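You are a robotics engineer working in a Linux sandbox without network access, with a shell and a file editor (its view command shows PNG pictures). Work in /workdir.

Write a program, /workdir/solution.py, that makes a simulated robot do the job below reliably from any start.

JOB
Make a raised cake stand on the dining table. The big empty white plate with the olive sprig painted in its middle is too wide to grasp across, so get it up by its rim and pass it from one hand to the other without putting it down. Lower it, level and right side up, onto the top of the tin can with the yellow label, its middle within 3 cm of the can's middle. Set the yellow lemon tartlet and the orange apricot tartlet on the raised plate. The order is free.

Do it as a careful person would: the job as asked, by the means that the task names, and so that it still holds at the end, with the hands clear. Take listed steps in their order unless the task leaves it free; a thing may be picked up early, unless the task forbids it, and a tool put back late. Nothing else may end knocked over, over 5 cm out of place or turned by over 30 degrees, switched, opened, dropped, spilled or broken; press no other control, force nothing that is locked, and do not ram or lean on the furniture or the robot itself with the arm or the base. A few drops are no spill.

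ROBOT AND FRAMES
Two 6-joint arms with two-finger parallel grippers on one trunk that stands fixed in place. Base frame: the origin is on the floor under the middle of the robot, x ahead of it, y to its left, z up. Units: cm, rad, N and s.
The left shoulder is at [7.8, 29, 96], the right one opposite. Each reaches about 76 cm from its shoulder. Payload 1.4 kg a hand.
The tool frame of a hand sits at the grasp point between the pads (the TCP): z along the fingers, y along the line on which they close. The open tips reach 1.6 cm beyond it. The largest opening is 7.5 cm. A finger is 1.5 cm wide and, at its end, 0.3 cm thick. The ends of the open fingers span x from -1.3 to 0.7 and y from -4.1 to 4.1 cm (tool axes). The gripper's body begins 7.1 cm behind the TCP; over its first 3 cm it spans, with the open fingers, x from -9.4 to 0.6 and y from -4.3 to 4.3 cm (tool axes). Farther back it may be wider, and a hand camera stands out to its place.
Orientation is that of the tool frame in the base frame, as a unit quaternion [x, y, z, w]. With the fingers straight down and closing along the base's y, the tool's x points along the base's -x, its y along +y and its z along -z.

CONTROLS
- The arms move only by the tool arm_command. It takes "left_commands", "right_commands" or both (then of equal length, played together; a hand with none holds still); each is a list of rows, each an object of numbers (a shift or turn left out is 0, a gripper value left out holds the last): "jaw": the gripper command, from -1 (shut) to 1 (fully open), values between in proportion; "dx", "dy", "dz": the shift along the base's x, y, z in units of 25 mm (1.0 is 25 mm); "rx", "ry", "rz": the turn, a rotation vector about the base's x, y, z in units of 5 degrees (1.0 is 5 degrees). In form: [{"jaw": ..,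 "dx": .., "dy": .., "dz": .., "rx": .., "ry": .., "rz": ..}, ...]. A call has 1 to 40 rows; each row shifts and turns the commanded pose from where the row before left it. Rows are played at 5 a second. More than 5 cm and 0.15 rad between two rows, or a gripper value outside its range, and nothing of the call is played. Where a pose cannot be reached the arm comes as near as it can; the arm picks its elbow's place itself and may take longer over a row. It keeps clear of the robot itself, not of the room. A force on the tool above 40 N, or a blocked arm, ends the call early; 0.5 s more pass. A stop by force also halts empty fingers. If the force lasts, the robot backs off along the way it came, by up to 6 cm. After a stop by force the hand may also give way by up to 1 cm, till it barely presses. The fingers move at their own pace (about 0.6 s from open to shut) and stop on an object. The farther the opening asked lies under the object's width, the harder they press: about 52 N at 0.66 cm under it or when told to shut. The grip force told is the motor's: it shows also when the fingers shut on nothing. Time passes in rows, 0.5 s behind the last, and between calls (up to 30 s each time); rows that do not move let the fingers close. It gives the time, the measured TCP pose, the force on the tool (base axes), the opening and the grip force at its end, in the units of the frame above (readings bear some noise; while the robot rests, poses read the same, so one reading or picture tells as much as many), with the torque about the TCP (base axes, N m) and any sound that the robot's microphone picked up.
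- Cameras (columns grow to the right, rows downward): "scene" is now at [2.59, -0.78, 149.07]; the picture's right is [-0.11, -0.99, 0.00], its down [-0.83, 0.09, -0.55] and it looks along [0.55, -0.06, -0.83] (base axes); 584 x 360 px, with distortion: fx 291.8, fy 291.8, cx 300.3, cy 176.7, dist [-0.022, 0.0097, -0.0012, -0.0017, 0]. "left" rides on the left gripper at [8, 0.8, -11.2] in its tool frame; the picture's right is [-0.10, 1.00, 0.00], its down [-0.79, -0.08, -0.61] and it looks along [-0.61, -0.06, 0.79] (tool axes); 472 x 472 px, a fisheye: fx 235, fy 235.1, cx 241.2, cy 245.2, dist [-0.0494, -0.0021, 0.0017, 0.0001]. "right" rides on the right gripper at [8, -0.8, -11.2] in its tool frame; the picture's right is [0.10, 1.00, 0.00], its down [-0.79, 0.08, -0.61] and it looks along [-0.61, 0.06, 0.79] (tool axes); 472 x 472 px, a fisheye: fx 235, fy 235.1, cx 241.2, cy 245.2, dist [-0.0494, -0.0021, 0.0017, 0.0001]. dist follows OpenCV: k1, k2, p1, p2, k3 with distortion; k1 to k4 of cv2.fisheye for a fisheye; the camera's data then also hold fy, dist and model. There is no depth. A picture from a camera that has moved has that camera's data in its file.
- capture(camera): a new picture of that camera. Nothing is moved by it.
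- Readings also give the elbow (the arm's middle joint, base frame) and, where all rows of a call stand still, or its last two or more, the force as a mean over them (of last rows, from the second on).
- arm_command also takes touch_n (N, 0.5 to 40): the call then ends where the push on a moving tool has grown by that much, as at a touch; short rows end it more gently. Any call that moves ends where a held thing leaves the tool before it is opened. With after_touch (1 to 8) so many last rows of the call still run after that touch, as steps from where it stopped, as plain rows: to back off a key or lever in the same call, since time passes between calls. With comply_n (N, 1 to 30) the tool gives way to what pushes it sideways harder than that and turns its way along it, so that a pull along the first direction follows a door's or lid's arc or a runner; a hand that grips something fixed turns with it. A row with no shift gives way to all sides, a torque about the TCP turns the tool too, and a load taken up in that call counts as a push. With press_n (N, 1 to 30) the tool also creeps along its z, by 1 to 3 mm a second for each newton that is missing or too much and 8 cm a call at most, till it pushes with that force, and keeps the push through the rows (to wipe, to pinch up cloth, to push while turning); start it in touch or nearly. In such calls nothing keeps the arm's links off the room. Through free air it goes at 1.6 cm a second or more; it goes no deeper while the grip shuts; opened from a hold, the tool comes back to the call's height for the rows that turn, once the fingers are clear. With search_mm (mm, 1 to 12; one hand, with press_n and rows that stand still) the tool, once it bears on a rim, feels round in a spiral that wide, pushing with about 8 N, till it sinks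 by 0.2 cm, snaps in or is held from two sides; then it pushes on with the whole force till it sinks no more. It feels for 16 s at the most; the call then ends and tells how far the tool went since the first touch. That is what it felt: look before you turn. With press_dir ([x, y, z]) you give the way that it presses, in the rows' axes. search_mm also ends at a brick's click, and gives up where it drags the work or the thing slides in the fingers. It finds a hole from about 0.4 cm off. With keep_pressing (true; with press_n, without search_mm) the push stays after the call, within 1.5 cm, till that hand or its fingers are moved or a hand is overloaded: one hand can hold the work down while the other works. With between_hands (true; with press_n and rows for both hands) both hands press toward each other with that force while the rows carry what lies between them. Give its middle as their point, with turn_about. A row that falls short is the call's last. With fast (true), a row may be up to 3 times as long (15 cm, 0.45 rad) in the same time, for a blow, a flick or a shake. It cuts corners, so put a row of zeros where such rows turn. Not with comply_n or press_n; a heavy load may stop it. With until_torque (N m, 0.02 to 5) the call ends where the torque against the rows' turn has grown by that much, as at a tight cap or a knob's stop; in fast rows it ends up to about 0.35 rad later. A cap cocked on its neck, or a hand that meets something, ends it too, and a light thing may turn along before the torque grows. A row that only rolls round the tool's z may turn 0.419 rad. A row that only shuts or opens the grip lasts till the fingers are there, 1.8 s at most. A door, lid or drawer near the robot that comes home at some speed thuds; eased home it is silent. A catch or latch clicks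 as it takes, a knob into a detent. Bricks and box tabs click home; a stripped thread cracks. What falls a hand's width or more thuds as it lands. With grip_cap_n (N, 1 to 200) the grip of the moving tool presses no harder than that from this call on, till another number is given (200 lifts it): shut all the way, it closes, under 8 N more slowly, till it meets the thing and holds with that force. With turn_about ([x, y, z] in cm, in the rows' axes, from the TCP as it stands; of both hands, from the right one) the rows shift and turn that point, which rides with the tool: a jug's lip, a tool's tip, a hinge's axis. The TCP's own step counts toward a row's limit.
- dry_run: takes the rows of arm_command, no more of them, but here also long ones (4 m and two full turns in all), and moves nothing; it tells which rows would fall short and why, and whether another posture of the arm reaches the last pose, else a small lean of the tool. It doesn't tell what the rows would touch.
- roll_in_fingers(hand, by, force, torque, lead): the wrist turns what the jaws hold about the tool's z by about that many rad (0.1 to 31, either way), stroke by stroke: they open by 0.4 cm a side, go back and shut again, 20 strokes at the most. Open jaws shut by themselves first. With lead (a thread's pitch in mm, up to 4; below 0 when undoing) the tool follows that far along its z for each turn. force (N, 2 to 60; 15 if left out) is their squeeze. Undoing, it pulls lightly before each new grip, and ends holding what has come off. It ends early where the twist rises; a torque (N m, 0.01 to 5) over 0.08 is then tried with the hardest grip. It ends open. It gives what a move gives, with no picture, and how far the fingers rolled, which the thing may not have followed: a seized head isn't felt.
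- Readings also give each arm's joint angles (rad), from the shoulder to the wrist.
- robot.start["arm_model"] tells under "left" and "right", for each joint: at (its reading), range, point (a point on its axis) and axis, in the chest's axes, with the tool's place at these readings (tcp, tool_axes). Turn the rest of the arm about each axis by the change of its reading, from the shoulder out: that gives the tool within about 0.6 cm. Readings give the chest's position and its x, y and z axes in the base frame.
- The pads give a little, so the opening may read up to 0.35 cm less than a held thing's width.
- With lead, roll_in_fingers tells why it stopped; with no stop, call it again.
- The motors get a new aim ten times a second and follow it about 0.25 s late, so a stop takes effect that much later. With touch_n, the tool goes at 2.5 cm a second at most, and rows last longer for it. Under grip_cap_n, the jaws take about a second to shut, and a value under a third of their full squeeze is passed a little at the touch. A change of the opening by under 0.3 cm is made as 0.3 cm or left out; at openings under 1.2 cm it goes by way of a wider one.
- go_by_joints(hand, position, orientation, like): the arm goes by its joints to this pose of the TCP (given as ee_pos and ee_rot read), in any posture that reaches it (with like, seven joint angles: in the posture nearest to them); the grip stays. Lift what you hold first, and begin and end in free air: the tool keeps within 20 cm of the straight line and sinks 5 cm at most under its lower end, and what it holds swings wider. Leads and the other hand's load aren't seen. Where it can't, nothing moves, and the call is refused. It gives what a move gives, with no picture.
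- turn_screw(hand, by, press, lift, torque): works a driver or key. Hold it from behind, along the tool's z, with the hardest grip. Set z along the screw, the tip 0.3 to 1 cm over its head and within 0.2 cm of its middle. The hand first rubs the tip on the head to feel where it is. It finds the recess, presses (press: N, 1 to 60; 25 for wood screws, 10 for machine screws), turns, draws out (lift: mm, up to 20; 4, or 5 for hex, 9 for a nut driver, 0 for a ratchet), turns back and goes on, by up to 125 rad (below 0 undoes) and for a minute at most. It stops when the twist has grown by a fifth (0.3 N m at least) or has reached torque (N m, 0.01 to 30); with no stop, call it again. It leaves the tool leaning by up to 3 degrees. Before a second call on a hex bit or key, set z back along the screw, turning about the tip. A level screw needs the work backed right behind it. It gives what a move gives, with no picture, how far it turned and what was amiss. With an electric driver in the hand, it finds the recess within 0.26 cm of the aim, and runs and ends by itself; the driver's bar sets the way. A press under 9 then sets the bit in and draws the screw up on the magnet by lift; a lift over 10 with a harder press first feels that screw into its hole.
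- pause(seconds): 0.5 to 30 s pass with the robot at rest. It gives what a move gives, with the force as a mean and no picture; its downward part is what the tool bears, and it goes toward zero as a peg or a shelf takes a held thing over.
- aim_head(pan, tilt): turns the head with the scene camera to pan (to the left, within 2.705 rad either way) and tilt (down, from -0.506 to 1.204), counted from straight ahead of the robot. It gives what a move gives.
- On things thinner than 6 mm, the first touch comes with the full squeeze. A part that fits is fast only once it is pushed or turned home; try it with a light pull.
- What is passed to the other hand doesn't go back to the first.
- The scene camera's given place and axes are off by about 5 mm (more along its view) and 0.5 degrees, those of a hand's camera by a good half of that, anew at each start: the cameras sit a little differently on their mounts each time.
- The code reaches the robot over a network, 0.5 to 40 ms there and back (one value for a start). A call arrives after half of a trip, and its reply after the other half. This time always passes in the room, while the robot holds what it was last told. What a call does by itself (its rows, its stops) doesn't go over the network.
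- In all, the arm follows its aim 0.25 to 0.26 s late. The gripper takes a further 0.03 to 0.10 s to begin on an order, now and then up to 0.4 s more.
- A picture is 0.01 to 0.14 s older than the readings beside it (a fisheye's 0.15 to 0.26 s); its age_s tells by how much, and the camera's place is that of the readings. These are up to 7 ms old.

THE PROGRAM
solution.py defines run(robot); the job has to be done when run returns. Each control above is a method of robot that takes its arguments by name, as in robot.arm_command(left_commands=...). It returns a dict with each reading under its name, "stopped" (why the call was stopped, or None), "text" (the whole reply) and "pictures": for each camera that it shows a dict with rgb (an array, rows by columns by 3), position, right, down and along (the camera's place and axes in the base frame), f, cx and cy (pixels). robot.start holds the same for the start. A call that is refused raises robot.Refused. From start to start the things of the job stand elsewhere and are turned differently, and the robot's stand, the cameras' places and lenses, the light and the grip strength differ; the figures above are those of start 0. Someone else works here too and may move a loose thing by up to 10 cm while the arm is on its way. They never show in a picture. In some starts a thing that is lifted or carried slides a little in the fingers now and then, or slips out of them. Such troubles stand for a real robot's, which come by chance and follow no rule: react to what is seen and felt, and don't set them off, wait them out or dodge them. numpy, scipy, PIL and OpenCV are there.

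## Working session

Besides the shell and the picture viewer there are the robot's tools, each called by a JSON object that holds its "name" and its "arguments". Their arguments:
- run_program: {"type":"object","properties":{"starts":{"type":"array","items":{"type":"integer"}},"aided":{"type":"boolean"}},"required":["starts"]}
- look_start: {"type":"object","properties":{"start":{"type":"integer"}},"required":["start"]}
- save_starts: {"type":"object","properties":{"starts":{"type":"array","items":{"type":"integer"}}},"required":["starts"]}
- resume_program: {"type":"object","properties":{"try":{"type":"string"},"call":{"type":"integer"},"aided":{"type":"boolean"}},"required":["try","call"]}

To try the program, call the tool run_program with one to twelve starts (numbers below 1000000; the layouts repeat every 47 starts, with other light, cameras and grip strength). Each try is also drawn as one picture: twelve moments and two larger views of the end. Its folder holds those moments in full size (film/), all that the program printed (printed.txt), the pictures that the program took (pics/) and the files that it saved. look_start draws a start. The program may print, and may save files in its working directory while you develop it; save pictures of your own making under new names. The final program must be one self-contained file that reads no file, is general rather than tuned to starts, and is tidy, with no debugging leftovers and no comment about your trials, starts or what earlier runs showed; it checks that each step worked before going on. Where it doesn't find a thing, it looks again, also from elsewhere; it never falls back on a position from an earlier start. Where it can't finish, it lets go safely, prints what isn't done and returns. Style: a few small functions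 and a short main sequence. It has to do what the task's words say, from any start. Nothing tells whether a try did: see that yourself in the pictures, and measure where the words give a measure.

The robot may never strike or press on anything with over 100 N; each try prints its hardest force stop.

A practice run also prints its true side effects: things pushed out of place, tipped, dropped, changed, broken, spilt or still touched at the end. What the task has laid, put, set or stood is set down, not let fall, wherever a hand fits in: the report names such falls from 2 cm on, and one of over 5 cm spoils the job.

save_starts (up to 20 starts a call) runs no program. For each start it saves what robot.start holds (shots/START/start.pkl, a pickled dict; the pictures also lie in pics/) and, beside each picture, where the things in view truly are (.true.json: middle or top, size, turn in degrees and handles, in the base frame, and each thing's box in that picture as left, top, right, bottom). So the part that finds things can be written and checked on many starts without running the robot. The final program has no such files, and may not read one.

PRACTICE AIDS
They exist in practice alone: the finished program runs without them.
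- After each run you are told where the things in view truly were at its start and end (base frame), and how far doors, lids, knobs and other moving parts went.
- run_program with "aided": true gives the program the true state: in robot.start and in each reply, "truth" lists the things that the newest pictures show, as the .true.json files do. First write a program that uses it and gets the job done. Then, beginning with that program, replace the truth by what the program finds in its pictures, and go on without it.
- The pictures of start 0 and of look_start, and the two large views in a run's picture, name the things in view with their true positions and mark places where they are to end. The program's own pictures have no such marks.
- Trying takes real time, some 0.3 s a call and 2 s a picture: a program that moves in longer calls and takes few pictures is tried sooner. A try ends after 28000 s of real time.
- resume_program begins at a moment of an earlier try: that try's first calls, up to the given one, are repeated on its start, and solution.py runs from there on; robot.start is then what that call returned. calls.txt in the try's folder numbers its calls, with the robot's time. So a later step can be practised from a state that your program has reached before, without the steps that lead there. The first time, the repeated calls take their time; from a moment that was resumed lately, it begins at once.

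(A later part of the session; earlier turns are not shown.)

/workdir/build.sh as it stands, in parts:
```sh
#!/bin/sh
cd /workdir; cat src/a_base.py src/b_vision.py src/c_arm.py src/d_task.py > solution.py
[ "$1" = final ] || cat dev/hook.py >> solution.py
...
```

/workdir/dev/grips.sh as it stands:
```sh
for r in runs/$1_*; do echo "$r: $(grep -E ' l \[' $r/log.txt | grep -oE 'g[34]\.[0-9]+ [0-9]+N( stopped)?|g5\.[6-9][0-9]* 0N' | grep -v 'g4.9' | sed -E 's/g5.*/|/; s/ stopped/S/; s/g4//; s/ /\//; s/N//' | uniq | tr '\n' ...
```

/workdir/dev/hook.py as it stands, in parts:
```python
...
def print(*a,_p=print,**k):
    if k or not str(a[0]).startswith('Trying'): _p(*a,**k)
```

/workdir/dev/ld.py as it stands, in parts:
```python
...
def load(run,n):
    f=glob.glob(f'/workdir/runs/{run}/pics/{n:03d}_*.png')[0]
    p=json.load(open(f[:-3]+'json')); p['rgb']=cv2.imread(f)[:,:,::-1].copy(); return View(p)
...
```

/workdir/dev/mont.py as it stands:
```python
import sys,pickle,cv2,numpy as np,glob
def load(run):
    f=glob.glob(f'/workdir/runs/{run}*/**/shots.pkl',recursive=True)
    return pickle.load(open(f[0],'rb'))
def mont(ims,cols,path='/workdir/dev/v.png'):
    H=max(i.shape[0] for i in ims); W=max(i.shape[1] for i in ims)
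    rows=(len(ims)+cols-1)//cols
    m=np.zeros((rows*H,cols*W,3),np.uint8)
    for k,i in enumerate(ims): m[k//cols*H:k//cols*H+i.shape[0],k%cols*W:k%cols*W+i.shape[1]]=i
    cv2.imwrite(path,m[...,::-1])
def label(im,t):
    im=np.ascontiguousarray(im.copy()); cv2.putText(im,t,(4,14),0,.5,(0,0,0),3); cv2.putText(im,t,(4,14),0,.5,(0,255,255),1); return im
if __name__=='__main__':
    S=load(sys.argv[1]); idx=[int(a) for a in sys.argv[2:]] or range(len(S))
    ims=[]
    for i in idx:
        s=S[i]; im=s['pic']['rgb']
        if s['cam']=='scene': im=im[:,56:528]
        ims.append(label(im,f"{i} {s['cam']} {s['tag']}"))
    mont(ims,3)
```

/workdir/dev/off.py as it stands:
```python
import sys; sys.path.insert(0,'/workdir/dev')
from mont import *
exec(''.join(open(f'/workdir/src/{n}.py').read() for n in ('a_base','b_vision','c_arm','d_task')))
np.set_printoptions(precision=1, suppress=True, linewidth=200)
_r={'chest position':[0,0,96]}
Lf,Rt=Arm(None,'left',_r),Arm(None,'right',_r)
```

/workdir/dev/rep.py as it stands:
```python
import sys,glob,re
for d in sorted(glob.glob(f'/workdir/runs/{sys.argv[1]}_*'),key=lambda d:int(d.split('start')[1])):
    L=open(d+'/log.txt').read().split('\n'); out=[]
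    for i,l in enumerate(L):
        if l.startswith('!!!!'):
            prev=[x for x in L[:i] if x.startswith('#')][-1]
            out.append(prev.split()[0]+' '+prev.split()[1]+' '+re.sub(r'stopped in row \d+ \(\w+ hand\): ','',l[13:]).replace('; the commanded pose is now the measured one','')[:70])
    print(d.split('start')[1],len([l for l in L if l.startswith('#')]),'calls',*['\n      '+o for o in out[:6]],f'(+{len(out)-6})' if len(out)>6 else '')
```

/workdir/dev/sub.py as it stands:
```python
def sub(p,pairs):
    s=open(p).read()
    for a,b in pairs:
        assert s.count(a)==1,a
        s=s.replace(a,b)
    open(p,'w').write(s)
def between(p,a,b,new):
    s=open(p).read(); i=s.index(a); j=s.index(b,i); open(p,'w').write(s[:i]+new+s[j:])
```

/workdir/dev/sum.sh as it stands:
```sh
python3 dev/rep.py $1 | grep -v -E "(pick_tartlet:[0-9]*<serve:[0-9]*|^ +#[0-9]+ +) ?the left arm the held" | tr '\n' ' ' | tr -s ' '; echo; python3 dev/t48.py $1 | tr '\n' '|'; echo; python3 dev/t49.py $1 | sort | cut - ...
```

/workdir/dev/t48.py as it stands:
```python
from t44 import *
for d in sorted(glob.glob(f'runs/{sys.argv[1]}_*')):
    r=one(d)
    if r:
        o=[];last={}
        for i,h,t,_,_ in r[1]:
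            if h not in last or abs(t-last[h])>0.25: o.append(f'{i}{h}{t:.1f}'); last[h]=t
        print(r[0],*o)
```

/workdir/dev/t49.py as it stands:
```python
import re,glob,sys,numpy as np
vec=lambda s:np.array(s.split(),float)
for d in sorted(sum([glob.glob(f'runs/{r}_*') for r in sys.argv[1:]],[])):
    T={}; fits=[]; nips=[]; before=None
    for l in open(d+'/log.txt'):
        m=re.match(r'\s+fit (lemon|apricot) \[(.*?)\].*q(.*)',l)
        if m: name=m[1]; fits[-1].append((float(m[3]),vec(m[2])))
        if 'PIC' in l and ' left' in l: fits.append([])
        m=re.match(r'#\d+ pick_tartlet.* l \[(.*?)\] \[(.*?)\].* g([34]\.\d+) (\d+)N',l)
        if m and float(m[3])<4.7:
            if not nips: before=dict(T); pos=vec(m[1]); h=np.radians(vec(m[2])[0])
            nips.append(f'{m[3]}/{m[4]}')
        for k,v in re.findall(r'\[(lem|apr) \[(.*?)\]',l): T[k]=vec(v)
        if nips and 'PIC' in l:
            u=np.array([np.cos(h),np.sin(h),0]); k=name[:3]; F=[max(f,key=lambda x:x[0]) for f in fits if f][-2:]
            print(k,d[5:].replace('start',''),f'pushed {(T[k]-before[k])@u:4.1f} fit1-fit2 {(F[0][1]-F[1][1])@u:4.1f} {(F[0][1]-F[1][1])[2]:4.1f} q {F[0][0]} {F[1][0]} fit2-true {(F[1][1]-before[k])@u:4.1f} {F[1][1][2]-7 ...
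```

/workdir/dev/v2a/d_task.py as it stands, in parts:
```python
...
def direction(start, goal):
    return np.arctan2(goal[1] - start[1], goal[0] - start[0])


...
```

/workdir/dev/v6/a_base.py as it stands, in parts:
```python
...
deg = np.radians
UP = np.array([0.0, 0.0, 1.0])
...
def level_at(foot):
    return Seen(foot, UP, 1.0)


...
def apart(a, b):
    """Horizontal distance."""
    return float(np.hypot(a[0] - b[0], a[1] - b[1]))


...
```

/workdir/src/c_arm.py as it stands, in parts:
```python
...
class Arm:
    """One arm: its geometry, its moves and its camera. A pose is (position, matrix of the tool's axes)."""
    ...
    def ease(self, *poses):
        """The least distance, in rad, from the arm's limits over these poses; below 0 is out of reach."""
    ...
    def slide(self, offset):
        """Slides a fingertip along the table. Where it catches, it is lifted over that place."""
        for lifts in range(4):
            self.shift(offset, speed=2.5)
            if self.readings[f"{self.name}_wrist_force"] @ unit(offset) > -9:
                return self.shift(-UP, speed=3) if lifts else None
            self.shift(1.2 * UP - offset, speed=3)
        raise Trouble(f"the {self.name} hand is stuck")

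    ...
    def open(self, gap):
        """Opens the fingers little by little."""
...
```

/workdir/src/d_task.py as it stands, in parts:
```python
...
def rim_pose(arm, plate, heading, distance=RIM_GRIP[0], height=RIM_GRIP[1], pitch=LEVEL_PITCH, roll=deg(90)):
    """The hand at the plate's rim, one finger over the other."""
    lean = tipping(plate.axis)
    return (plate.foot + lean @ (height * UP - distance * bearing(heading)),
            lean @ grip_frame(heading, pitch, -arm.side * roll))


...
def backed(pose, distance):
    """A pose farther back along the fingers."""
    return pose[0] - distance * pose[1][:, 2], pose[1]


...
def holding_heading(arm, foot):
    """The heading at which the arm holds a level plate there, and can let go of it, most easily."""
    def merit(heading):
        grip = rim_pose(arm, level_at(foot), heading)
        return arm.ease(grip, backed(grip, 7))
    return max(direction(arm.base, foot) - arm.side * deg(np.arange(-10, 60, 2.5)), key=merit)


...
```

```bash
cd /workdir && grep -hv "fit plate" runs/077_start*/log.txt | grep -E " r \[|din" | cut -c1-120
```

```text
#1 __init__:626 PIC0 left [din [ 62.3 -15.7  76.5] 0] [can [71.  10.  76.5] 0] [lem [40.4 11.2 76.5] 0] [apr [45.  26.5 
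#5 run:1021 t32 r [ 56.2 -23.7  79.2] [53 18 90] F[-13  -5   7] g3.02 0N 
#6 run:1021 t33 r [ 56.1 -23.8  79.1] [52 19 89] F[ 3 -2 -3] g3.02 0N 
#7 run:1021 t35 r [ 56.1 -23.6  79.1] [53 19 90] F[-9 -5  3] g3.02 0N 
#8 run:1021 t36 r [ 55.9 -23.5  79.5] [52 20 89] F[ 4 -1 -5] g3.04 0N 
#9 run:1021 t38 r [ 56.  -23.3  79.4] [52 20 90] F[-8 -3  2] g3.04 1N 
#10 run:1021 t39 r [ 56.  -23.3  79.3] [53 20 91] F[-11  -5   5] g3.04 0N 
#12 pinch:728<run:1022 t41 r [ 57.  -22.9  80.2] [53 18 87] F[-4 -2  3] g0.38 59N 
#13 hoist:772<run:1022 t44 r [ 56.2 -23.4  83.9] [51 14 90] F[ 5  1 -9] g0.38 59N 
#15 carry:713<hoist:774 PIC5 scene [din [ 62.8 -15.2  81.1] 4]
#16 carry:721<hoist:774 t48 r [ 54.9 -23.4  95.1] [44 10 86] F[ 5 -2 -9] g0.38 59N 
#17 carry:722<hoist:774 PIC6 scene [din [ 62.5 -16.2  92.9] 2]
#18 carry:721<hoist:774 t50 r [ 54.9 -23.4  95.3] [44 10 88] F[ 2  0 -5] g0.38 58N 
#19 carry:722<hoist:774 PIC7 scene [din [ 62.6 -16.2  93.2] 0]
```

View /workdir/runs/072_start2027/film.png

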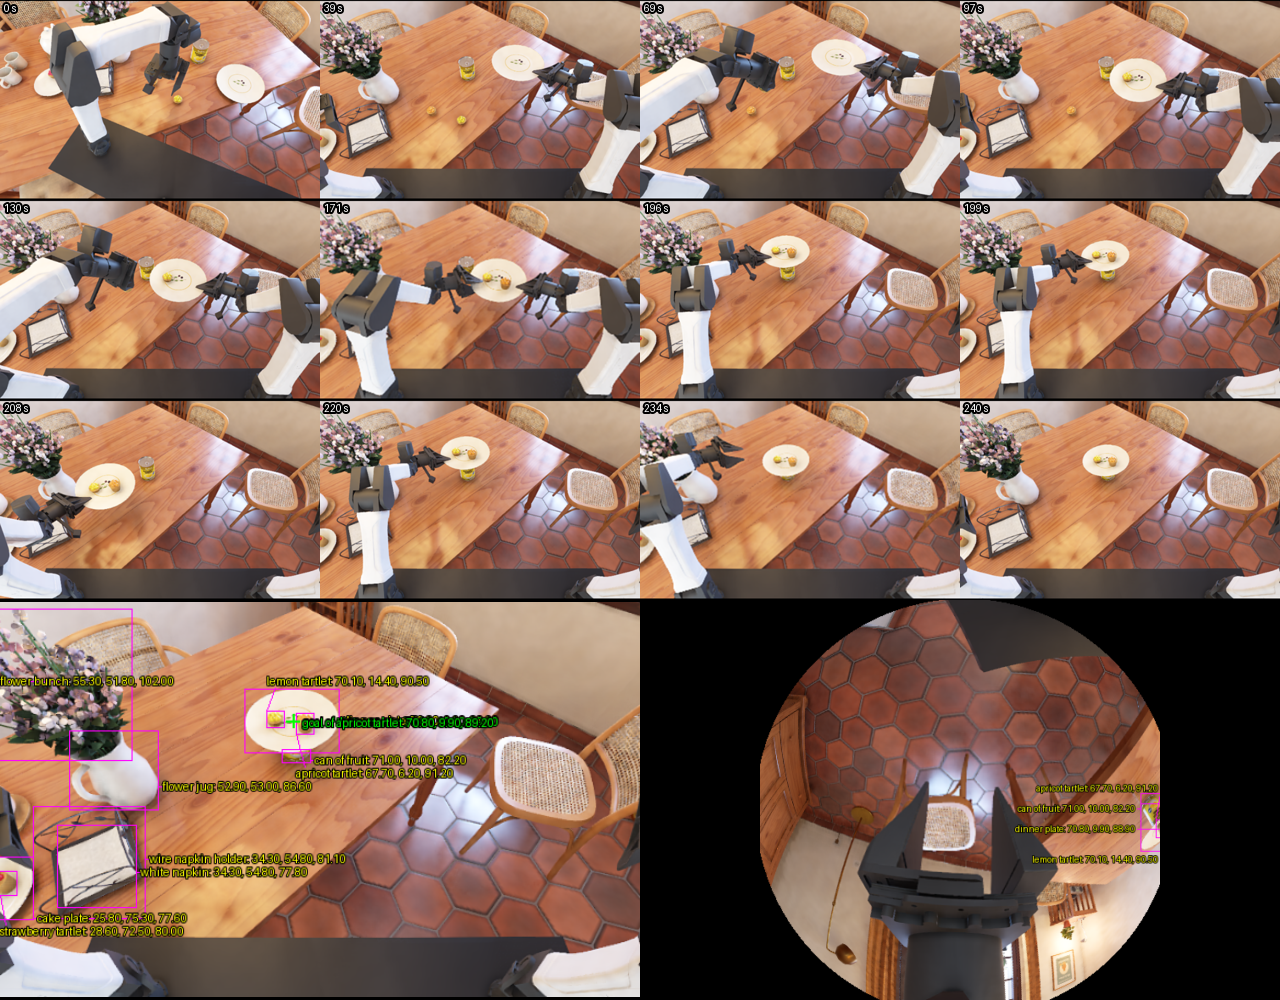

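```bash
cd /workdir/dev && sed -i 's/unit(offset) > -9:/unit(offset) > -7.5:/' ../src/c_arm.py && cat > t77.py <<'EOF'
from off import *
import json
rows=[]
for d in sorted(glob.glob('/workdir/shots/*'),key=lambda d:int(d.split('/')[-1])):
    T={}
    for f in glob.glob(d+'/**/*.true.json',recursive=True):
        j=json.load(open(f)); j=j if isinstance(j,list) else j.get('things',j)
        for t in j:
            if 'centre' in t: T[t['name']]=t
    c=lambda n:np.array(T[n]['centre'])
    if 'can of fruit' not in T: print(d,'no can',list(T)); continue
    foot=c('can of fruit')+5.75*UP; h=holding_heading(Lf,foot); g=rim_pose(Lf,level_at(foot),h)
    w=backed(g,8+16.6+4)[0]
    near=sorted((round(apart(w,c(n))),n,c(n).round().tolist(),T[n].get('size')) for n in T if n[:3] not in('din','can','lem','apr'))
    if near and near[0][0]<45: rows.append((near[0][0],d.split('/')[-1],foot[:2].round().tolist(),round(np.degrees(h)),w.round().tolist(),near[:2]))
for r in sorted(rows)[:12]: print(r)
EOF
python3 t77.py
```

```text
(20, '6', [71.0, 10.0], -52, [48.0, 40.0, 95.0], [(20, 'white napkin', [34.0, 55.0, 78.0], None), (20, 'wire napkin holder', [34.0, 55.0, 81.0], [18.6, 18.6, 9.2])])
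```

```bash
cd /workdir/dev && cat > t78.py <<'EOF'
from off import *
ims=[]
for d in sorted(glob.glob('/workdir/shots/*'),key=lambda d:int(d.split('/')[-1])):
    st=pickle.load(open(d+'/start.pkl','rb'))
    ims.append(label(cv2.resize(st['pictures']['scene']['rgb'],None,fx=0.42,fy=0.42,interpolation=cv2.INTER_AREA),d.split('/')[-1]))
mont(ims,8)
EOF
python3 t78.py; python3 - <<'EOF'
import pickle,glob,numpy as np
seen={}
for f in sorted(glob.glob('/workdir/runs/*/shots.pkl')):
    try: S=pickle.load(open(f,'rb'))
    except Exception: continue
    st=int(f.split('start')[1].split('/')[0])
    for s in S:
        if not isinstance(s,dict): continue
        for t in s.get('truth') or []:
            if t['name'].startswith('flower bunch'): seen.setdefault(st%47,set()).add((tuple(np.round(t['centre']).tolist()),t.get('turn',t.get('yaw'))))
for k,v in sorted(seen.items()): print(k,v)
EOF
```

```text
0 {((92.0, 22.0, 102.0), 180.0), ((92.0, 23.0, 102.0), -180.0)}
1 {((97.0, 22.0, 102.0), 180.0)}
2 {((97.0, 28.0, 102.0), 180.0)}
3 {((97.0, 28.0, 102.0), 180.0)}
4 {((87.0, 38.0, 102.0), 180.0), ((87.0, 38.0, 102.0), -180.0)}
6 {((56.0, 53.0, 102.0), -135.0), ((55.0, 52.0, 102.0), -153.0), ((56.0, 54.0, 102.0), -136.0), ((55.0, 53.0, 102.0), -176.0), ((42.0, 76.0, 96.0), 103.0), ((56.0, 52.0, 102.0), -145.0), ((55.0, 53.0, 102.0), 133.0)}
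7 {((97.0, 28.0, 102.0), -180.0), ((97.0, 28.0, 102.0), 180.0)}
8 {((97.0, 22.0, 102.0), 180.0), ((97.0, 23.0, 102.0), -180.0)}
9 {((97.0, 22.0, 102.0), 180.0)}
10 {((97.0, 32.0, 102.0), 180.0)}
11 {((97.0, 28.0, 102.0), -180.0), ((97.0, 28.0, 102.0), 180.0)}
12 {((97.0, 28.0, 102.0), 180.0)}
13 {((97.0, 22.0, 102.0), 180.0)}
14 {((97.0, 28.0, 102.0), 180.0)}
15 {((97.0, 28.0, 102.0), 180.0)}
16 {((97.0, 28.0, 102.0), 180.0)}
17 {((97.0, 28.0, 102.0), -180.0), ((97.0, 28.0, 102.0), 180.0)}
18 {((97.0, 28.0, 102.0), 180.0)}
19 {((95.0, 0.0, 102.0), 135.0)}
20 {((97.0, 32.0, 102.0), 180.0)}
21 {((92.0, 28.0, 102.0), 180.0)}
22 {((92.0, 32.0, 102.0), 180.0)}
23 {((92.0, 28.0, 102.0), 180.0)}
24 {((97.0, 33.0, 102.0), -180.0)}
25 {((97.0, 22.0, 102.0), 180.0)}
26 {((97.0, 28.0, 102.0), 180.0)}
27 {((97.0, 28.0, 102.0), -180.0), ((97.0, 28.0, 102.0), 180.0)}
28 {((97.0, 28.0, 102.0), 180.0)}
29 {((97.0, 28.0, 102.0), 180.0), ((97.0, 28.0, 102.0), -180.0)}
30 {((97.0, 22.0, 102.0), 180.0)}
31 {((95.0, 0.0, 102.0), 135.0)}
32 {((92.0, 33.0, 102.0), -180.0), ((92.0, 32.0, 102.0), 180.0)}
33 {((97.0, 28.0, 102.0), 180.0)}
34 {((97.0, 32.0, 102.0), 180.0), ((97.0, 33.0, 102.0), -180.0)}
35 {((92.0, 28.0, 102.0), 180.0)}
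36 {((97.0, 28.0, 102.0), 180.0)}
37 {((97.0, 28.0, 102.0), -180.0), ((97.0, 28.0, 102.0), 180.0)}
38 {((92.0, 28.0, 102.0), 180.0)}
39 {((97.0, 28.0, 102.0), 180.0)}
40 {((97.0, 28.0, 102.0), 180.0)}
41 {((92.0, 28.0, 102.0), 180.0)}
42 {((97.0, 28.0, 102.0), 180.0)}
43 {((92.0, 22.0, 102.0), 180.0)}
44 {((97.0, 28.0, 102.0), 180.0)}
45 {((92.0, 22.0, 102.0), 180.0)}
46 {((97.0, 28.0, 102.0), 180.0)}
```

View /workdir/dev/v.png

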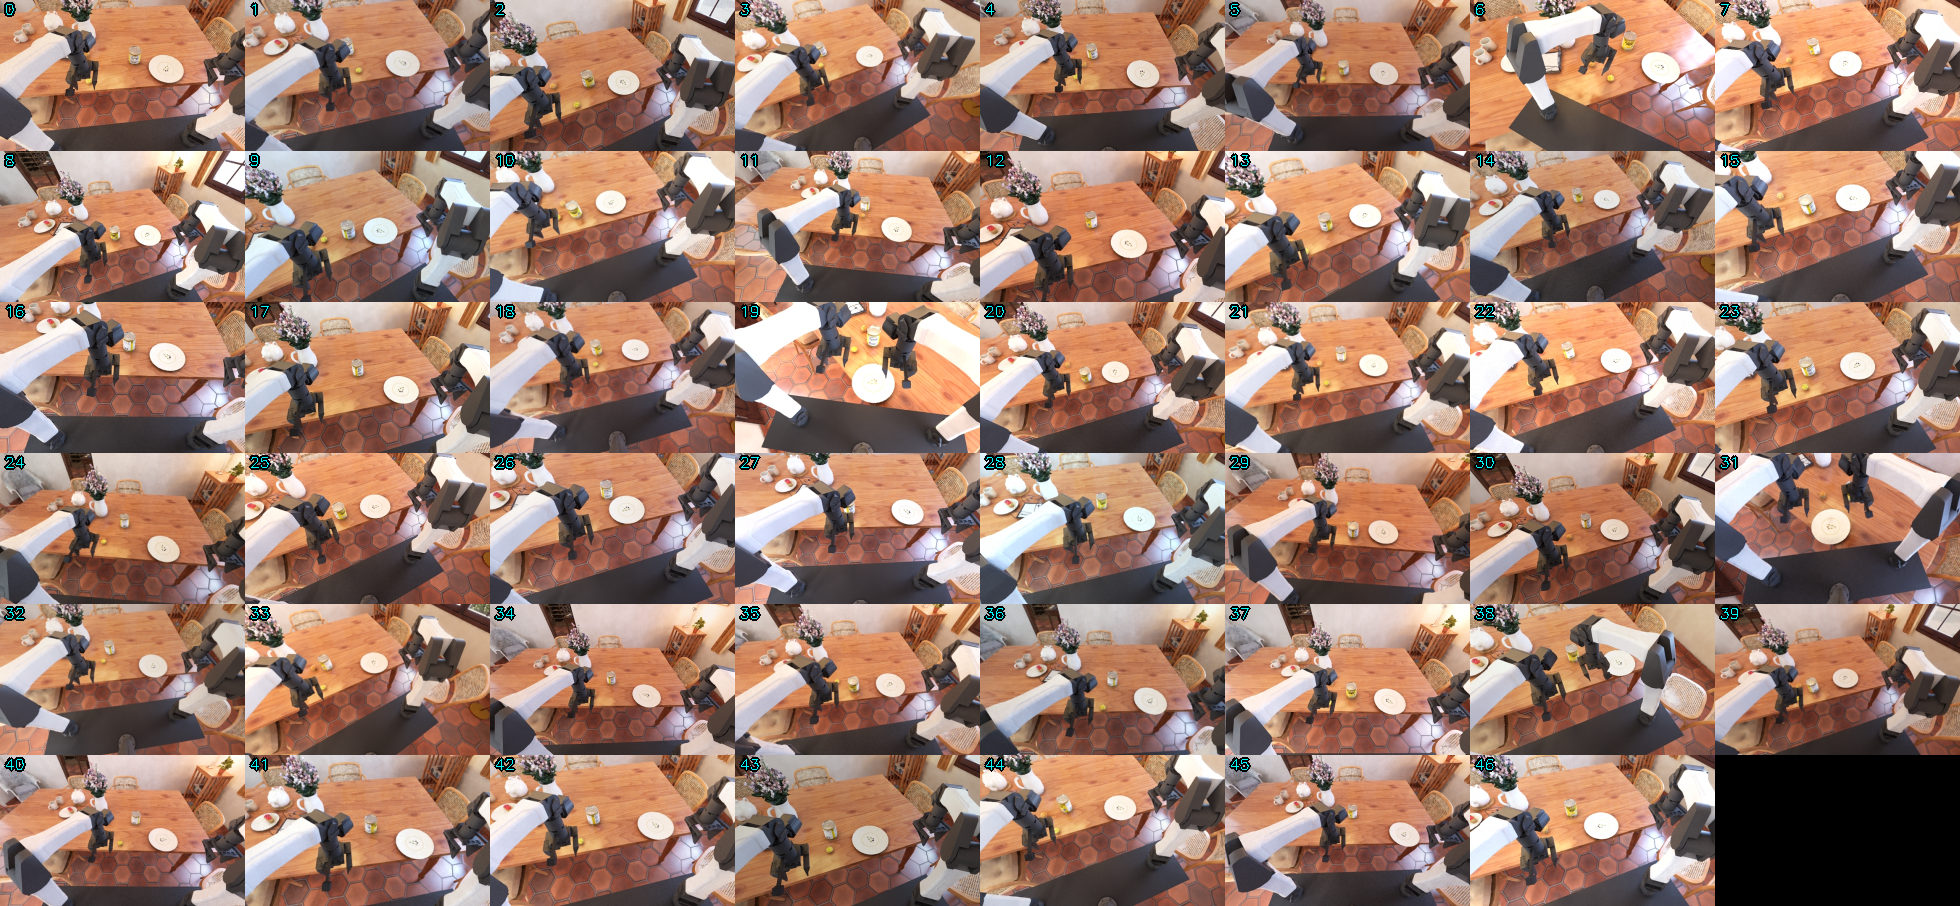

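```bash
cd /workdir/dev && cat > t79.py <<'EOF'
from off import *
for foot in ((71,10,93.5),(71,10,88),(67,7,90),(57,6,90),(74,2,90),(48,25,93.5),(52,-6,93.5),(70,18,90)):
    foot=np.array(foot,float); print(foot,round(np.degrees(holding_heading(Lf,foot))),end=': ')
    for h in range(-10,-70,-8):
        g=rim_pose(Lf,level_at(foot),deg(h)); print(f'{h}:{Lf.ease(g,backed(g,7)):.2f}/y{backed(g,24.6)[0][1]:.0f}',end=' ')
    print()
EOF
python3 t79.py; cd ..; python3 - <<'EOF'
import pickle,numpy as np
S=pickle.load(open('/workdir/runs/072_start2027/shots.pkl','rb')); last=None
for s in S:
    for t in s.get('truth') or []:
        if t['name'].startswith('flower bunch'):
            v=(t['centre'],t.get('turn',t.get('yaw')))
            if v!=last: print(s['tag'],v); last=v
EOF
grep -E "^#13[3-5] " -A1 runs/072_start2027/log.txt | cut -c1-140
```

```text
[71.  10.  93.5] -52: -10:0.41/y16 -18:0.46/y20 -26:0.50/y25 -34:0.56/y29 -42:0.62/y33 -50:0.70/y36 -58:0.49/y39 -66:0.07/y41 
[71. 10. 88.] -52: -10:0.26/y16 -18:0.28/y20 -26:0.35/y25 -34:0.46/y29 -42:0.62/y33 -50:0.70/y36 -58:0.49/y39 -66:0.11/y41 
[67.  7. 90.] -53: -10:0.29/y13 -18:0.28/y17 -26:0.33/y22 -34:0.42/y26 -42:0.55/y30 -50:0.67/y33 -58:0.57/y36 -66:0.31/y38 
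[57.  6. 90.] -55: -10:0.14/y12 -18:0.10/y16 -26:0.12/y21 -34:0.20/y25 -42:0.33/y29 -50:0.48/y32 -58:0.55/y35 -66:0.29/y37 
[74.  2. 90.] -47: -10:0.37/y8 -18:0.42/y12 -26:0.47/y17 -34:0.52/y21 -42:0.57/y25 -50:0.58/y28 -58:0.25/y31 -66:-0.12/y33 
[48.  25.  93.5] -32: -10:-0.22/y31 -18:-0.10/y35 -26:0.08/y40 -34:0.24/y44 -42:0.09/y48 -50:0.09/y51 -58:-0.17/y54 -66:-0.55/y56 
[52.  -6.  93.5] -68: -10:0.18/y-0 -18:0.28/y4 -26:0.23/y9 -34:0.23/y13 -42:0.28/y17 -50:0.39/y20 -58:0.55/y23 -66:0.68/y25 
[70. 18. 90.] -43: -10:0.29/y24 -18:0.34/y28 -26:0.44/y33 -34:0.59/y37 -42:0.69/y41 -50:0.50/y44 -58:0.25/y47 -66:-0.26/y49 
#8 search:635<lift_plate:795 ([56.1, 52.7, 101.9], -135.0)
#166 shortcomings:984 ([55.3, 51.8, 102.0], -153.0)
#133 carry:718<lower_onto_can:831 PIC53 scene [din [71.1  9.9 91.1] 1] [lem [70.4 14.5 92.1] 1] [apr [67.9  6.3 92. ] 1]
      fit plate [71.4 10.1 91.8] ax[-0.6 -0.3] q0.93
#134 can_is_below:824<lower_onto_can:832 PIC54 left
      fit can [70.9 10.7 77.9] ax[-5.6 -0.6] q0.36
#135 carry:709<lower_onto_can:836 PIC55 scene
      fit plate [71.3 10.1 91.9] ax[-0.6 -0.3] q0.93
```

```bash
cd /workdir && PYTHONPATH=dev python3 - <<'EOF'
from sub import *
sub('src/d_task.py',[('''    """The heading at which the arm holds a level plate there, and can let go of it, most easily."""
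    def merit(heading):
        grip = rim_pose(arm, level_at(foot), heading)
        return arm.ease(grip, backed(grip, 7))
''','''    """The heading at which the arm holds a level plate there and lets go of it easily, without its wrist jutting out."""
    def merit(heading):
        grip = rim_pose(arm, level_at(foot), heading)
        ease, jut = arm.ease(grip, backed(grip, 7)), arm.side * (backed(grip, 28)[0] - arm.base)[1]
        return min(ease, 0.4) + 0.2 * ease - 0.012 * max(jut, 0)
''')])
sub('src/d_task.py',[('The heading at which the arm holds a level plate there and lets go of it easily, without its wrist jutting out.','The heading at which the arm easily holds a level plate there and lets go, without its wrist jutting out.')])
EOF
./build.sh; awk 'length>120' src/*.py; cd dev; python3 - <<'EOF'
from off import *
old=lambda arm,foot:max(direction(arm.base, foot) - arm.side * deg(np.arange(-10, 60, 2.5)), key=lambda h:arm.ease(rim_pose(arm, level_at(foot), h), backed(rim_pose(arm, level_at(foot), h), 7)))
for arm,feet in ((Lf,((71,10,93.5),(71,10,90.5),(67,7,90),(57,6,90),(74,2,90),(48,25,93.5),(52,-6,93.5),(70,18,90),(65,-8,90))),(Rt,((52,-6,93.5),(53,-28,93.5),(47.5,-46.6,93.5),(54,-41,97.5),(49.5,-38,93.5),(62,-16,93.5)))):
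  for f in feet:
    f=np.array(f,float); h=holding_heading(arm,f); print(arm.name,f,round(np.degrees(old(arm,f))),round(np.degrees(h)),round(arm.ease(rim_pose(arm,level_at(f),h)),2))
EOF
```

```text
left [71.  10.  93.5] -52 -32 0.54
left [71.  10.  90.5] -52 -32 0.54
left [67.  7. 90.] -53 -38 0.55
left [57.  6. 90.] -55 -48 0.43
left [74.  2. 90.] -47 -47 0.61
left [48.  25.  93.5] -32 -32 0.25
left [52.  -6.  93.5] -68 -68 0.71
left [70. 18. 90.] -43 -23 0.48
left [65. -8. 90.] -65 -65 0.69
right [52.  -6.  93.5] 58 55 0.61
right [ 53.  -28.   93.5] 30 30 0.45
right [ 47.5 -46.6  93.5] 6 6 0.37
right [ 54.  -41.   97.5] 15 12 0.52
right [ 49.5 -38.   93.5] 17 17 0.35
right [ 62.  -16.   93.5] 44 29 0.48
```

{"name": "run_program", "arguments": {"starts": [2027,2074,2121,2071,2072,2073,2075,2076,2077,2078,2087,2099], "aided": true}}

```text
start 2027: the program ran to its end; ended at 270 s after 188 calls; force stops 0; side effects: none; picture: runs/078_start2027/film.png
truly, at the start (base frame, cm): dinner plate middle [62.3, -15.7, 77.4], turned 53.0 degrees; can of fruit middle [71.0, 10.0, 82.2], turned -70.0 degrees; lemon tartlet middle [40.4, 11.2, 78.1], turned 84.0 degrees; apricot tartlet middle [45.0, 26.5, 78.8], turned 27.0 degrees; wire napkin holder middle [34.3, 54.8, 81.1], turned -149.0 degrees
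truly, at the end (base frame, cm): dinner plate middle [70.9, 10.0, 88.9], turned 87.0 degrees; can of fruit middle [71.0, 10.0, 82.2], turned -70.0 degrees; lemon tartlet middle [68.5, 13.9, 90.5], turned 105.0 degrees; apricot tartlet middle [69.4, 5.4, 91.2], turned 26.0 degrees; wire napkin holder middle [34.3, 54.8, 81.1], turned -149.0 degrees; white napkin middle [34.3, 54.8, 77.8], its own corners [[37.0, 65.3, 77.7], [36.4, 65.0, 77.8], [36.8, 64.6, 77.9], [37.0, 64.6, 78.0]], 27% lying open; strawberry tartlet middle [28.6, 72.5, 80.0], turned -135.0 degrees; flower bunch middle [56.1, 52.7, 101.9], turned -135.0 degrees; flower jug middle [53.4, 52.9, 86.6], turned 175.0 degrees; cake plate middle [25.8, 75.3, 77.6], turned -135.0 degrees
Done.

start 2074: the program ran to its end; ended at 246 s after 172 calls; force stops 0; side effects: none; picture: runs/078_start2074/film.png
truly, at the start (base frame, cm): dinner plate middle [62.3, -15.7, 77.4], turned 53.0 degrees; can of fruit middle [71.0, 10.1, 82.2], turned -70.0 degrees; lemon tartlet middle [40.4, 11.3, 78.1], turned 85.0 degrees; apricot tartlet middle [45.0, 26.5, 78.8], turned 27.0 degrees; flower bunch middle [56.1, 52.7, 101.9], turned -135.0 degrees
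truly, at the end (base frame, cm): dinner plate middle [71.0, 9.6, 88.9], turned 93.0 degrees; can of fruit middle [71.0, 10.1, 82.2], turned -70.0 degrees; lemon tartlet middle [69.0, 13.5, 90.5], turned 107.0 degrees; apricot tartlet middle [69.5, 4.9, 91.2], turned 26.0 degrees; wire napkin holder middle [34.3, 54.8, 81.1], turned -149.0 degrees; white napkin middle [34.3, 54.8, 77.8], its own corners [[37.0, 65.3, 77.7], [36.4, 65.0, 77.8], [36.8, 64.7, 77.9], [37.0, 64.6, 78.0]], 27% lying open; strawberry tartlet middle [28.6, 72.5, 80.0], turned -135.0 degrees; flower bunch middle [56.1, 52.7, 101.9], turned -135.0 degrees; cake plate middle [25.8, 75.3, 77.6], turned -135.0 degrees; flower jug middle [53.4, 52.9, 86.6], turned 175.0 degrees; raspberry tartlet middle [29.0, 77.9, 79.4], turned -135.0 degrees
Done.

start 2121: the program ran to its end; ended at 269 s after 168 calls; force stops 0; side effects: none; picture: runs/078_start2121/film.png
truly, at the start (base frame, cm): dinner plate middle [62.3, -15.7, 77.4], turned 53.0 degrees; can of fruit middle [71.0, 10.0, 82.2], turned -70.0 degrees; lemon tartlet middle [40.4, 11.2, 78.1], turned 84.0 degrees; apricot tartlet middle [45.0, 26.5, 78.8], turned 27.0 degrees; wire napkin holder middle [34.3, 54.8, 81.1], turned -149.0 degrees; white napkin middle [34.3, 54.8, 77.8], its own corners [[37.0, 65.3, 77.7], [36.4, 65.0, 77.8], [36.8, 64.6, 77.9], [37.0, 64.6, 78.0]], 27% lying open
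truly, at the end (base frame, cm): dinner plate middle [70.1, 9.7, 88.9], turned 96.0 degrees; can of fruit middle [71.0, 10.0, 82.2], turned -70.0 degrees; lemon tartlet middle [67.7, 13.6, 90.5], turned 112.0 degrees; apricot tartlet middle [69.0, 5.1, 91.2], turned 34.0 degrees; wire napkin holder middle [34.3, 54.8, 81.1], turned -149.0 degrees; white napkin middle [34.3, 54.8, 77.8], its own corners [[37.0, 65.3, 77.7], [36.4, 65.0, 77.8], [36.8, 64.6, 77.9], [37.0, 64.6, 78.0]], 27% lying open; strawberry tartlet middle [28.6, 72.5, 80.0], turned -135.0 degrees; flower bunch middle [56.1, 52.7, 101.9], turned -135.0 degrees; flower jug middle [53.4, 52.9, 86.6], turned 175.0 degrees; cake plate middle [25.8, 75.3, 77.6], turned -135.0 degrees; raspberry tartlet middle [29.0, 77.8, 79.4], turned -135.0 degrees
Done.

start 2071: the program ran to its end; ended at 218 s after 145 calls; force stops 0; side effects: none; picture: runs/078_start2071/film.png
truly, at the start (base frame, cm): dinner plate middle [53.9, -34.8, 77.4], turned 21.0 degrees; can of fruit middle [76.2, 4.2, 82.2], turned 69.0 degrees; lemon tartlet middle [62.3, 8.6, 78.1], turned 84.0 degrees; apricot tartlet middle [70.7, 19.4, 78.8], turned 123.0 degrees
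truly, at the end (base frame, cm): dinner plate middle [75.6, 4.2, 88.9], turned 70.0 degrees; can of fruit middle [76.2, 4.2, 82.2], turned 69.0 degrees; lemon tartlet middle [75.4, 8.7, 90.5], turned 92.0 degrees; apricot tartlet middle [72.9, 1.7, 91.2], turned 122.0 degrees
Done.

start 2072: the program ran to its end; ended at 225 s after 147 calls; force stops 0; side effects: none; picture: runs/078_start2072/film.png
truly, at the start (base frame, cm): dinner plate middle [45.5, -30.9, 77.4], turned 106.0 degrees; can of fruit middle [66.9, 8.1, 82.2], turned 65.0 degrees; lemon tartlet middle [45.8, 20.9, 78.1], turned -80.0 degrees; apricot tartlet middle [56.6, 15.4, 78.8], turned -53.0 degrees
truly, at the end (base frame, cm): dinner plate middle [66.7, 8.4, 88.9], turned 145.0 degrees; can of fruit middle [66.9, 8.1, 82.2], turned 65.0 degrees; lemon tartlet middle [64.6, 13.0, 90.5], turned -73.0 degrees; apricot tartlet middle [64.0, 5.6, 91.2], turned -37.0 degrees
Done.

start 2073: the program ran to its end; ended at 216 s after 143 calls; force stops 0; side effects: none; picture: runs/078_start2073/film.png
truly, at the start (base frame, cm): dinner plate middle [54.3, -29.2, 77.4], turned 113.0 degrees; can of fruit middle [56.7, 6.5, 82.2], turned -158.0 degrees; lemon tartlet middle [48.4, 24.1, 78.1], turned -100.0 degrees; apricot tartlet middle [56.5, 24.8, 78.8], turned 5.0 degrees
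truly, at the end (base frame, cm): dinner plate middle [56.7, 6.6, 88.9], turned 151.0 degrees; can of fruit middle [56.7, 6.5, 82.2], turned -158.0 degrees; lemon tartlet middle [56.3, 11.0, 90.5], turned -111.0 degrees; apricot tartlet middle [52.9, 4.3, 91.2], turned -3.0 degrees
Done.

start 2075: the program ran to its end; ended at 218 s after 142 calls; force stops 0; side effects: none; picture: runs/078_start2075/film.png
truly, at the start (base frame, cm): dinner plate middle [54.1, -23.9, 77.4], turned 87.0 degrees; can of fruit middle [74.9, -4.2, 82.2], turned -173.0 degrees; lemon tartlet middle [54.9, 26.6, 78.1], turned 5.0 degrees; apricot tartlet middle [70.8, 17.3, 78.8], turned -46.0 degrees
truly, at the end (base frame, cm): dinner plate middle [74.5, -4.0, 88.9], turned 113.0 degrees; can of fruit middle [74.9, -4.2, 82.2], turned -173.0 degrees; lemon tartlet middle [73.8, 0.8, 90.5], turned -2.0 degrees; apricot tartlet middle [71.1, -6.0, 91.2], turned -48.0 degrees
Done.

start 2076: the program ran to its end; ended at 223 s after 151 calls; force stops 0; side effects: none; picture: runs/078_start2076/film.png
truly, at the start (base frame, cm): dinner plate middle [53.0, -37.2, 77.4], turned 78.0 degrees; can of fruit middle [59.4, -7.2, 82.2], turned -124.0 degrees; lemon tartlet middle [59.8, 20.3, 78.1], turned 28.0 degrees; apricot tartlet middle [68.3, 17.5, 78.8], turned -19.0 degrees
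truly, at the end (base frame, cm): dinner plate middle [59.1, -7.2, 88.9], turned 100.0 degrees; can of fruit middle [59.4, -7.2, 82.2], turned -124.0 degrees; lemon tartlet middle [59.9, -2.9, 90.5], turned 7.0 degrees; apricot tartlet middle [54.4, -8.0, 91.2], turned -42.0 degrees
Done.

start 2077: the program ran to its end; ended at 230 s after 151 calls; force stops 0; side effects: none; picture: runs/078_start2077/film.png
truly, at the start (base frame, cm): dinner plate middle [52.8, -37.1, 77.4], turned 176.0 degrees; can of fruit middle [60.0, -15.5, 82.2], turned 46.0 degrees; lemon tartlet middle [63.6, 1.5, 78.1], turned 36.0 degrees; apricot tartlet middle [62.5, 10.7, 78.8], turned 143.0 degrees
truly, at the end (base frame, cm): dinner plate middle [59.8, -15.3, 88.9], turned -166.0 degrees; can of fruit middle [60.0, -15.5, 82.2], turned 46.0 degrees; lemon tartlet middle [60.7, -11.1, 90.5], turned -1.0 degrees; apricot tartlet middle [54.9, -16.1, 91.2], turned 123.0 degrees
Done.

start 2078: the program ran to its end; ended at 213 s after 140 calls; force stops 0; side effects: none; picture: runs/078_start2078/film.png
truly, at the start (base frame, cm): dinner plate middle [61.9, -16.9, 77.4], turned -103.0 degrees; can of fruit middle [59.2, 12.3, 82.2], turned -96.0 degrees; lemon tartlet middle [59.5, 26.1, 78.1], turned 89.0 degrees; apricot tartlet middle [71.7, 21.2, 78.8], turned 49.0 degrees
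truly, at the end (base frame, cm): dinner plate middle [59.0, 12.3, 88.9], turned -76.0 degrees; can of fruit middle [59.2, 12.3, 82.2], turned -96.0 degrees; lemon tartlet middle [57.0, 15.9, 90.5], turned 104.0 degrees; apricot tartlet middle [56.7, 7.6, 91.2], turned 69.0 degrees
Done.

start 2087: the program ran to its end; ended at 266 s after 164 calls; force stops 0; side effects: none; picture: runs/078_start2087/film.png
truly, at the start (base frame, cm): dinner plate middle [32.1, -1.4, 77.4], turned 59.0 degrees; can of fruit middle [63.0, 1.6, 82.2], turned 33.0 degrees; lemon tartlet middle [54.3, 13.4, 78.1], turned -143.0 degrees; apricot tartlet middle [73.1, 9.1, 78.8], turned -130.0 degrees
truly, at the end (base frame, cm): dinner plate middle [62.8, 1.7, 88.9], turned 79.0 degrees; can of fruit middle [63.0, 1.6, 82.2], turned 33.0 degrees; lemon tartlet middle [61.3, 5.8, 90.5], turned -144.0 degrees; apricot tartlet middle [59.8, -2.4, 91.2], turned -119.0 degrees
Done.

start 2099: the program ran to its end; ended at 225 s after 146 calls; force stops 0; side effects: none; picture: runs/078_start2099/film.png
truly, at the start (base frame, cm): dinner plate middle [33.9, 0.8, 77.4], turned -148.0 degrees; can of fruit middle [55.9, -15.4, 82.2], turned -95.0 degrees; lemon tartlet middle [60.0, 25.8, 78.1], turned 156.0 degrees; apricot tartlet middle [58.8, 4.3, 78.8], turned 147.0 degrees
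truly, at the end (base frame, cm): dinner plate middle [55.5, -15.5, 88.9], turned 165.0 degrees; can of fruit middle [55.9, -15.4, 82.2], turned -95.0 degrees; lemon tartlet middle [57.8, -11.7, 90.5], turned 106.0 degrees; apricot tartlet middle [51.0, -14.9, 91.2], turned 115.0 degrees
Done.
```

```bash
cd /workdir; mkdir -p dev/v7 && cp src/*.py dev/v7/ && sh dev/sum.sh 078 | head -2; sh dev/grips.sh 078; grep -A1 can_is_below runs/07[28]_*/log.txt | grep "fit can" | sed -E 's/.*start([0-9]+).*(q[0-9.]+)/\1 \2/' | tr '\n' ' '
```

```text
2027 184 calls #13 scoop:741<lift_plate:801 the plate is not where the right hand expects it 2071 142 calls 2072 144 calls 2073 140 calls 2074 169 calls 2075 139 calls 2076 148 calls 2077 148 calls 2078 137 calls 2087 160 calls #22 carry:722<hoist:775 the right arm the held thing left the tool 2099 143 calls 2121 164 calls #27 carry:723<hoist:775 the plate is slipping 
078_start2027 11r9.0 25r9.3 52l8.1|078_start2071 8r8.2 46l8.4 50l8.7|078_start2072 8r7.6 10r7.9 48l8.5 52l8.8|078_start2073 8r8.6 47l8.3|078_start2074 8r8.8 15r9.1 21r8.8 22r9.2 46l8.1 50l8.4 62l8.1 68l8.4|078_start2075 8r8.8 46l8.5 51l8.8|078_start2076 8r8.4 48l8.5|078_start2077 8r9.1 9r9.4 49l8.4 52l8.8|078_start2078 8r8.4 9r8.7 21r9.0 38r9.4 46l8.4 50l8.7|078_start2087 7r9.6 13r8.8 28r9.4 52l8.6|078_start2099 8r7.8 25r8.1 50l8.2|078_start2121 9r8.9 10r10.7 17r8.9 54l8.1 58l8.4 61l8.7|
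2027: .19/4 | .21/1S .21/2 .21/1 | 
2071: .33/4 | .22/1S .22/1 | 
2072: .29/6 .29/4 .29/5 | .21/1S .21/1 .21/2 .21/1 .21/2 .21/1 .21/2 | 
2073: .37/7 .37/6 .37/7 .37/6 .37/7 .35/5 | .21/1S .21/1 | 
2074: .28/2 .16/8 .16/7 | .19/1S .19/1 .19/2 .19/1 .19/2 | 
2075: .28/5 | .22/2S .2/1 .22/2 .22/1 .22/2 | 
2076: .32/6 .32/5 .32/6 | .21/1S .21/1 .21/0 .21/1 | 
2077: .33/6 .29/5 | .21/1S .21/1 .21/2 .21/1 .21/2 | 
2078: .29/5 .29/4 | .09/1S .09/2 .09/1 | 
2087: .3/6 .3/5 .3/6 .3/5 .3/4 | .2/1 .2/2 .2/1 | 
2099: .29/6 .29/5 | .22/1S .22/1 .22/2 .22/1 | 
2121: .24/4 .24/3 .24/4 .24/3 .24/4 | .21/1S .21/1 | 
2026 q0.63 2026 q0.51 2027 q0.36 2057 q0.51 2057 q0.52 2059 q0.63 2059 q0.53 2063 q0.60 2063 q0.36 2064 q0.57 2064 q0.42 2065 q0.63 2065 q0.50 2066 q0.57 2066 q0.47 2067 q0.44 2067 q0.47 2068 q0.61 2068 q0.52 2069 q0.64 2069 q0.47 2070 q0.49 2070 q0.41 2027 q0.42 2027 q0.45 2071 q0.63 2071 q0.59 2072 q0.69 2072 q0.54 2073 q0.62 2073 q0.57 2074 q0.47 2074 q0.49 2075 q0.62 2075 q0.47 2076 q0.58 2076 q0.56 2077 q0.62 2077 q0.57 2078 q0.60 2078 q0.54 2087 q0.62 2087 q0.58 2099 q0.53 2099 q0.54 2121 q0.42 2121 q0.51 
```

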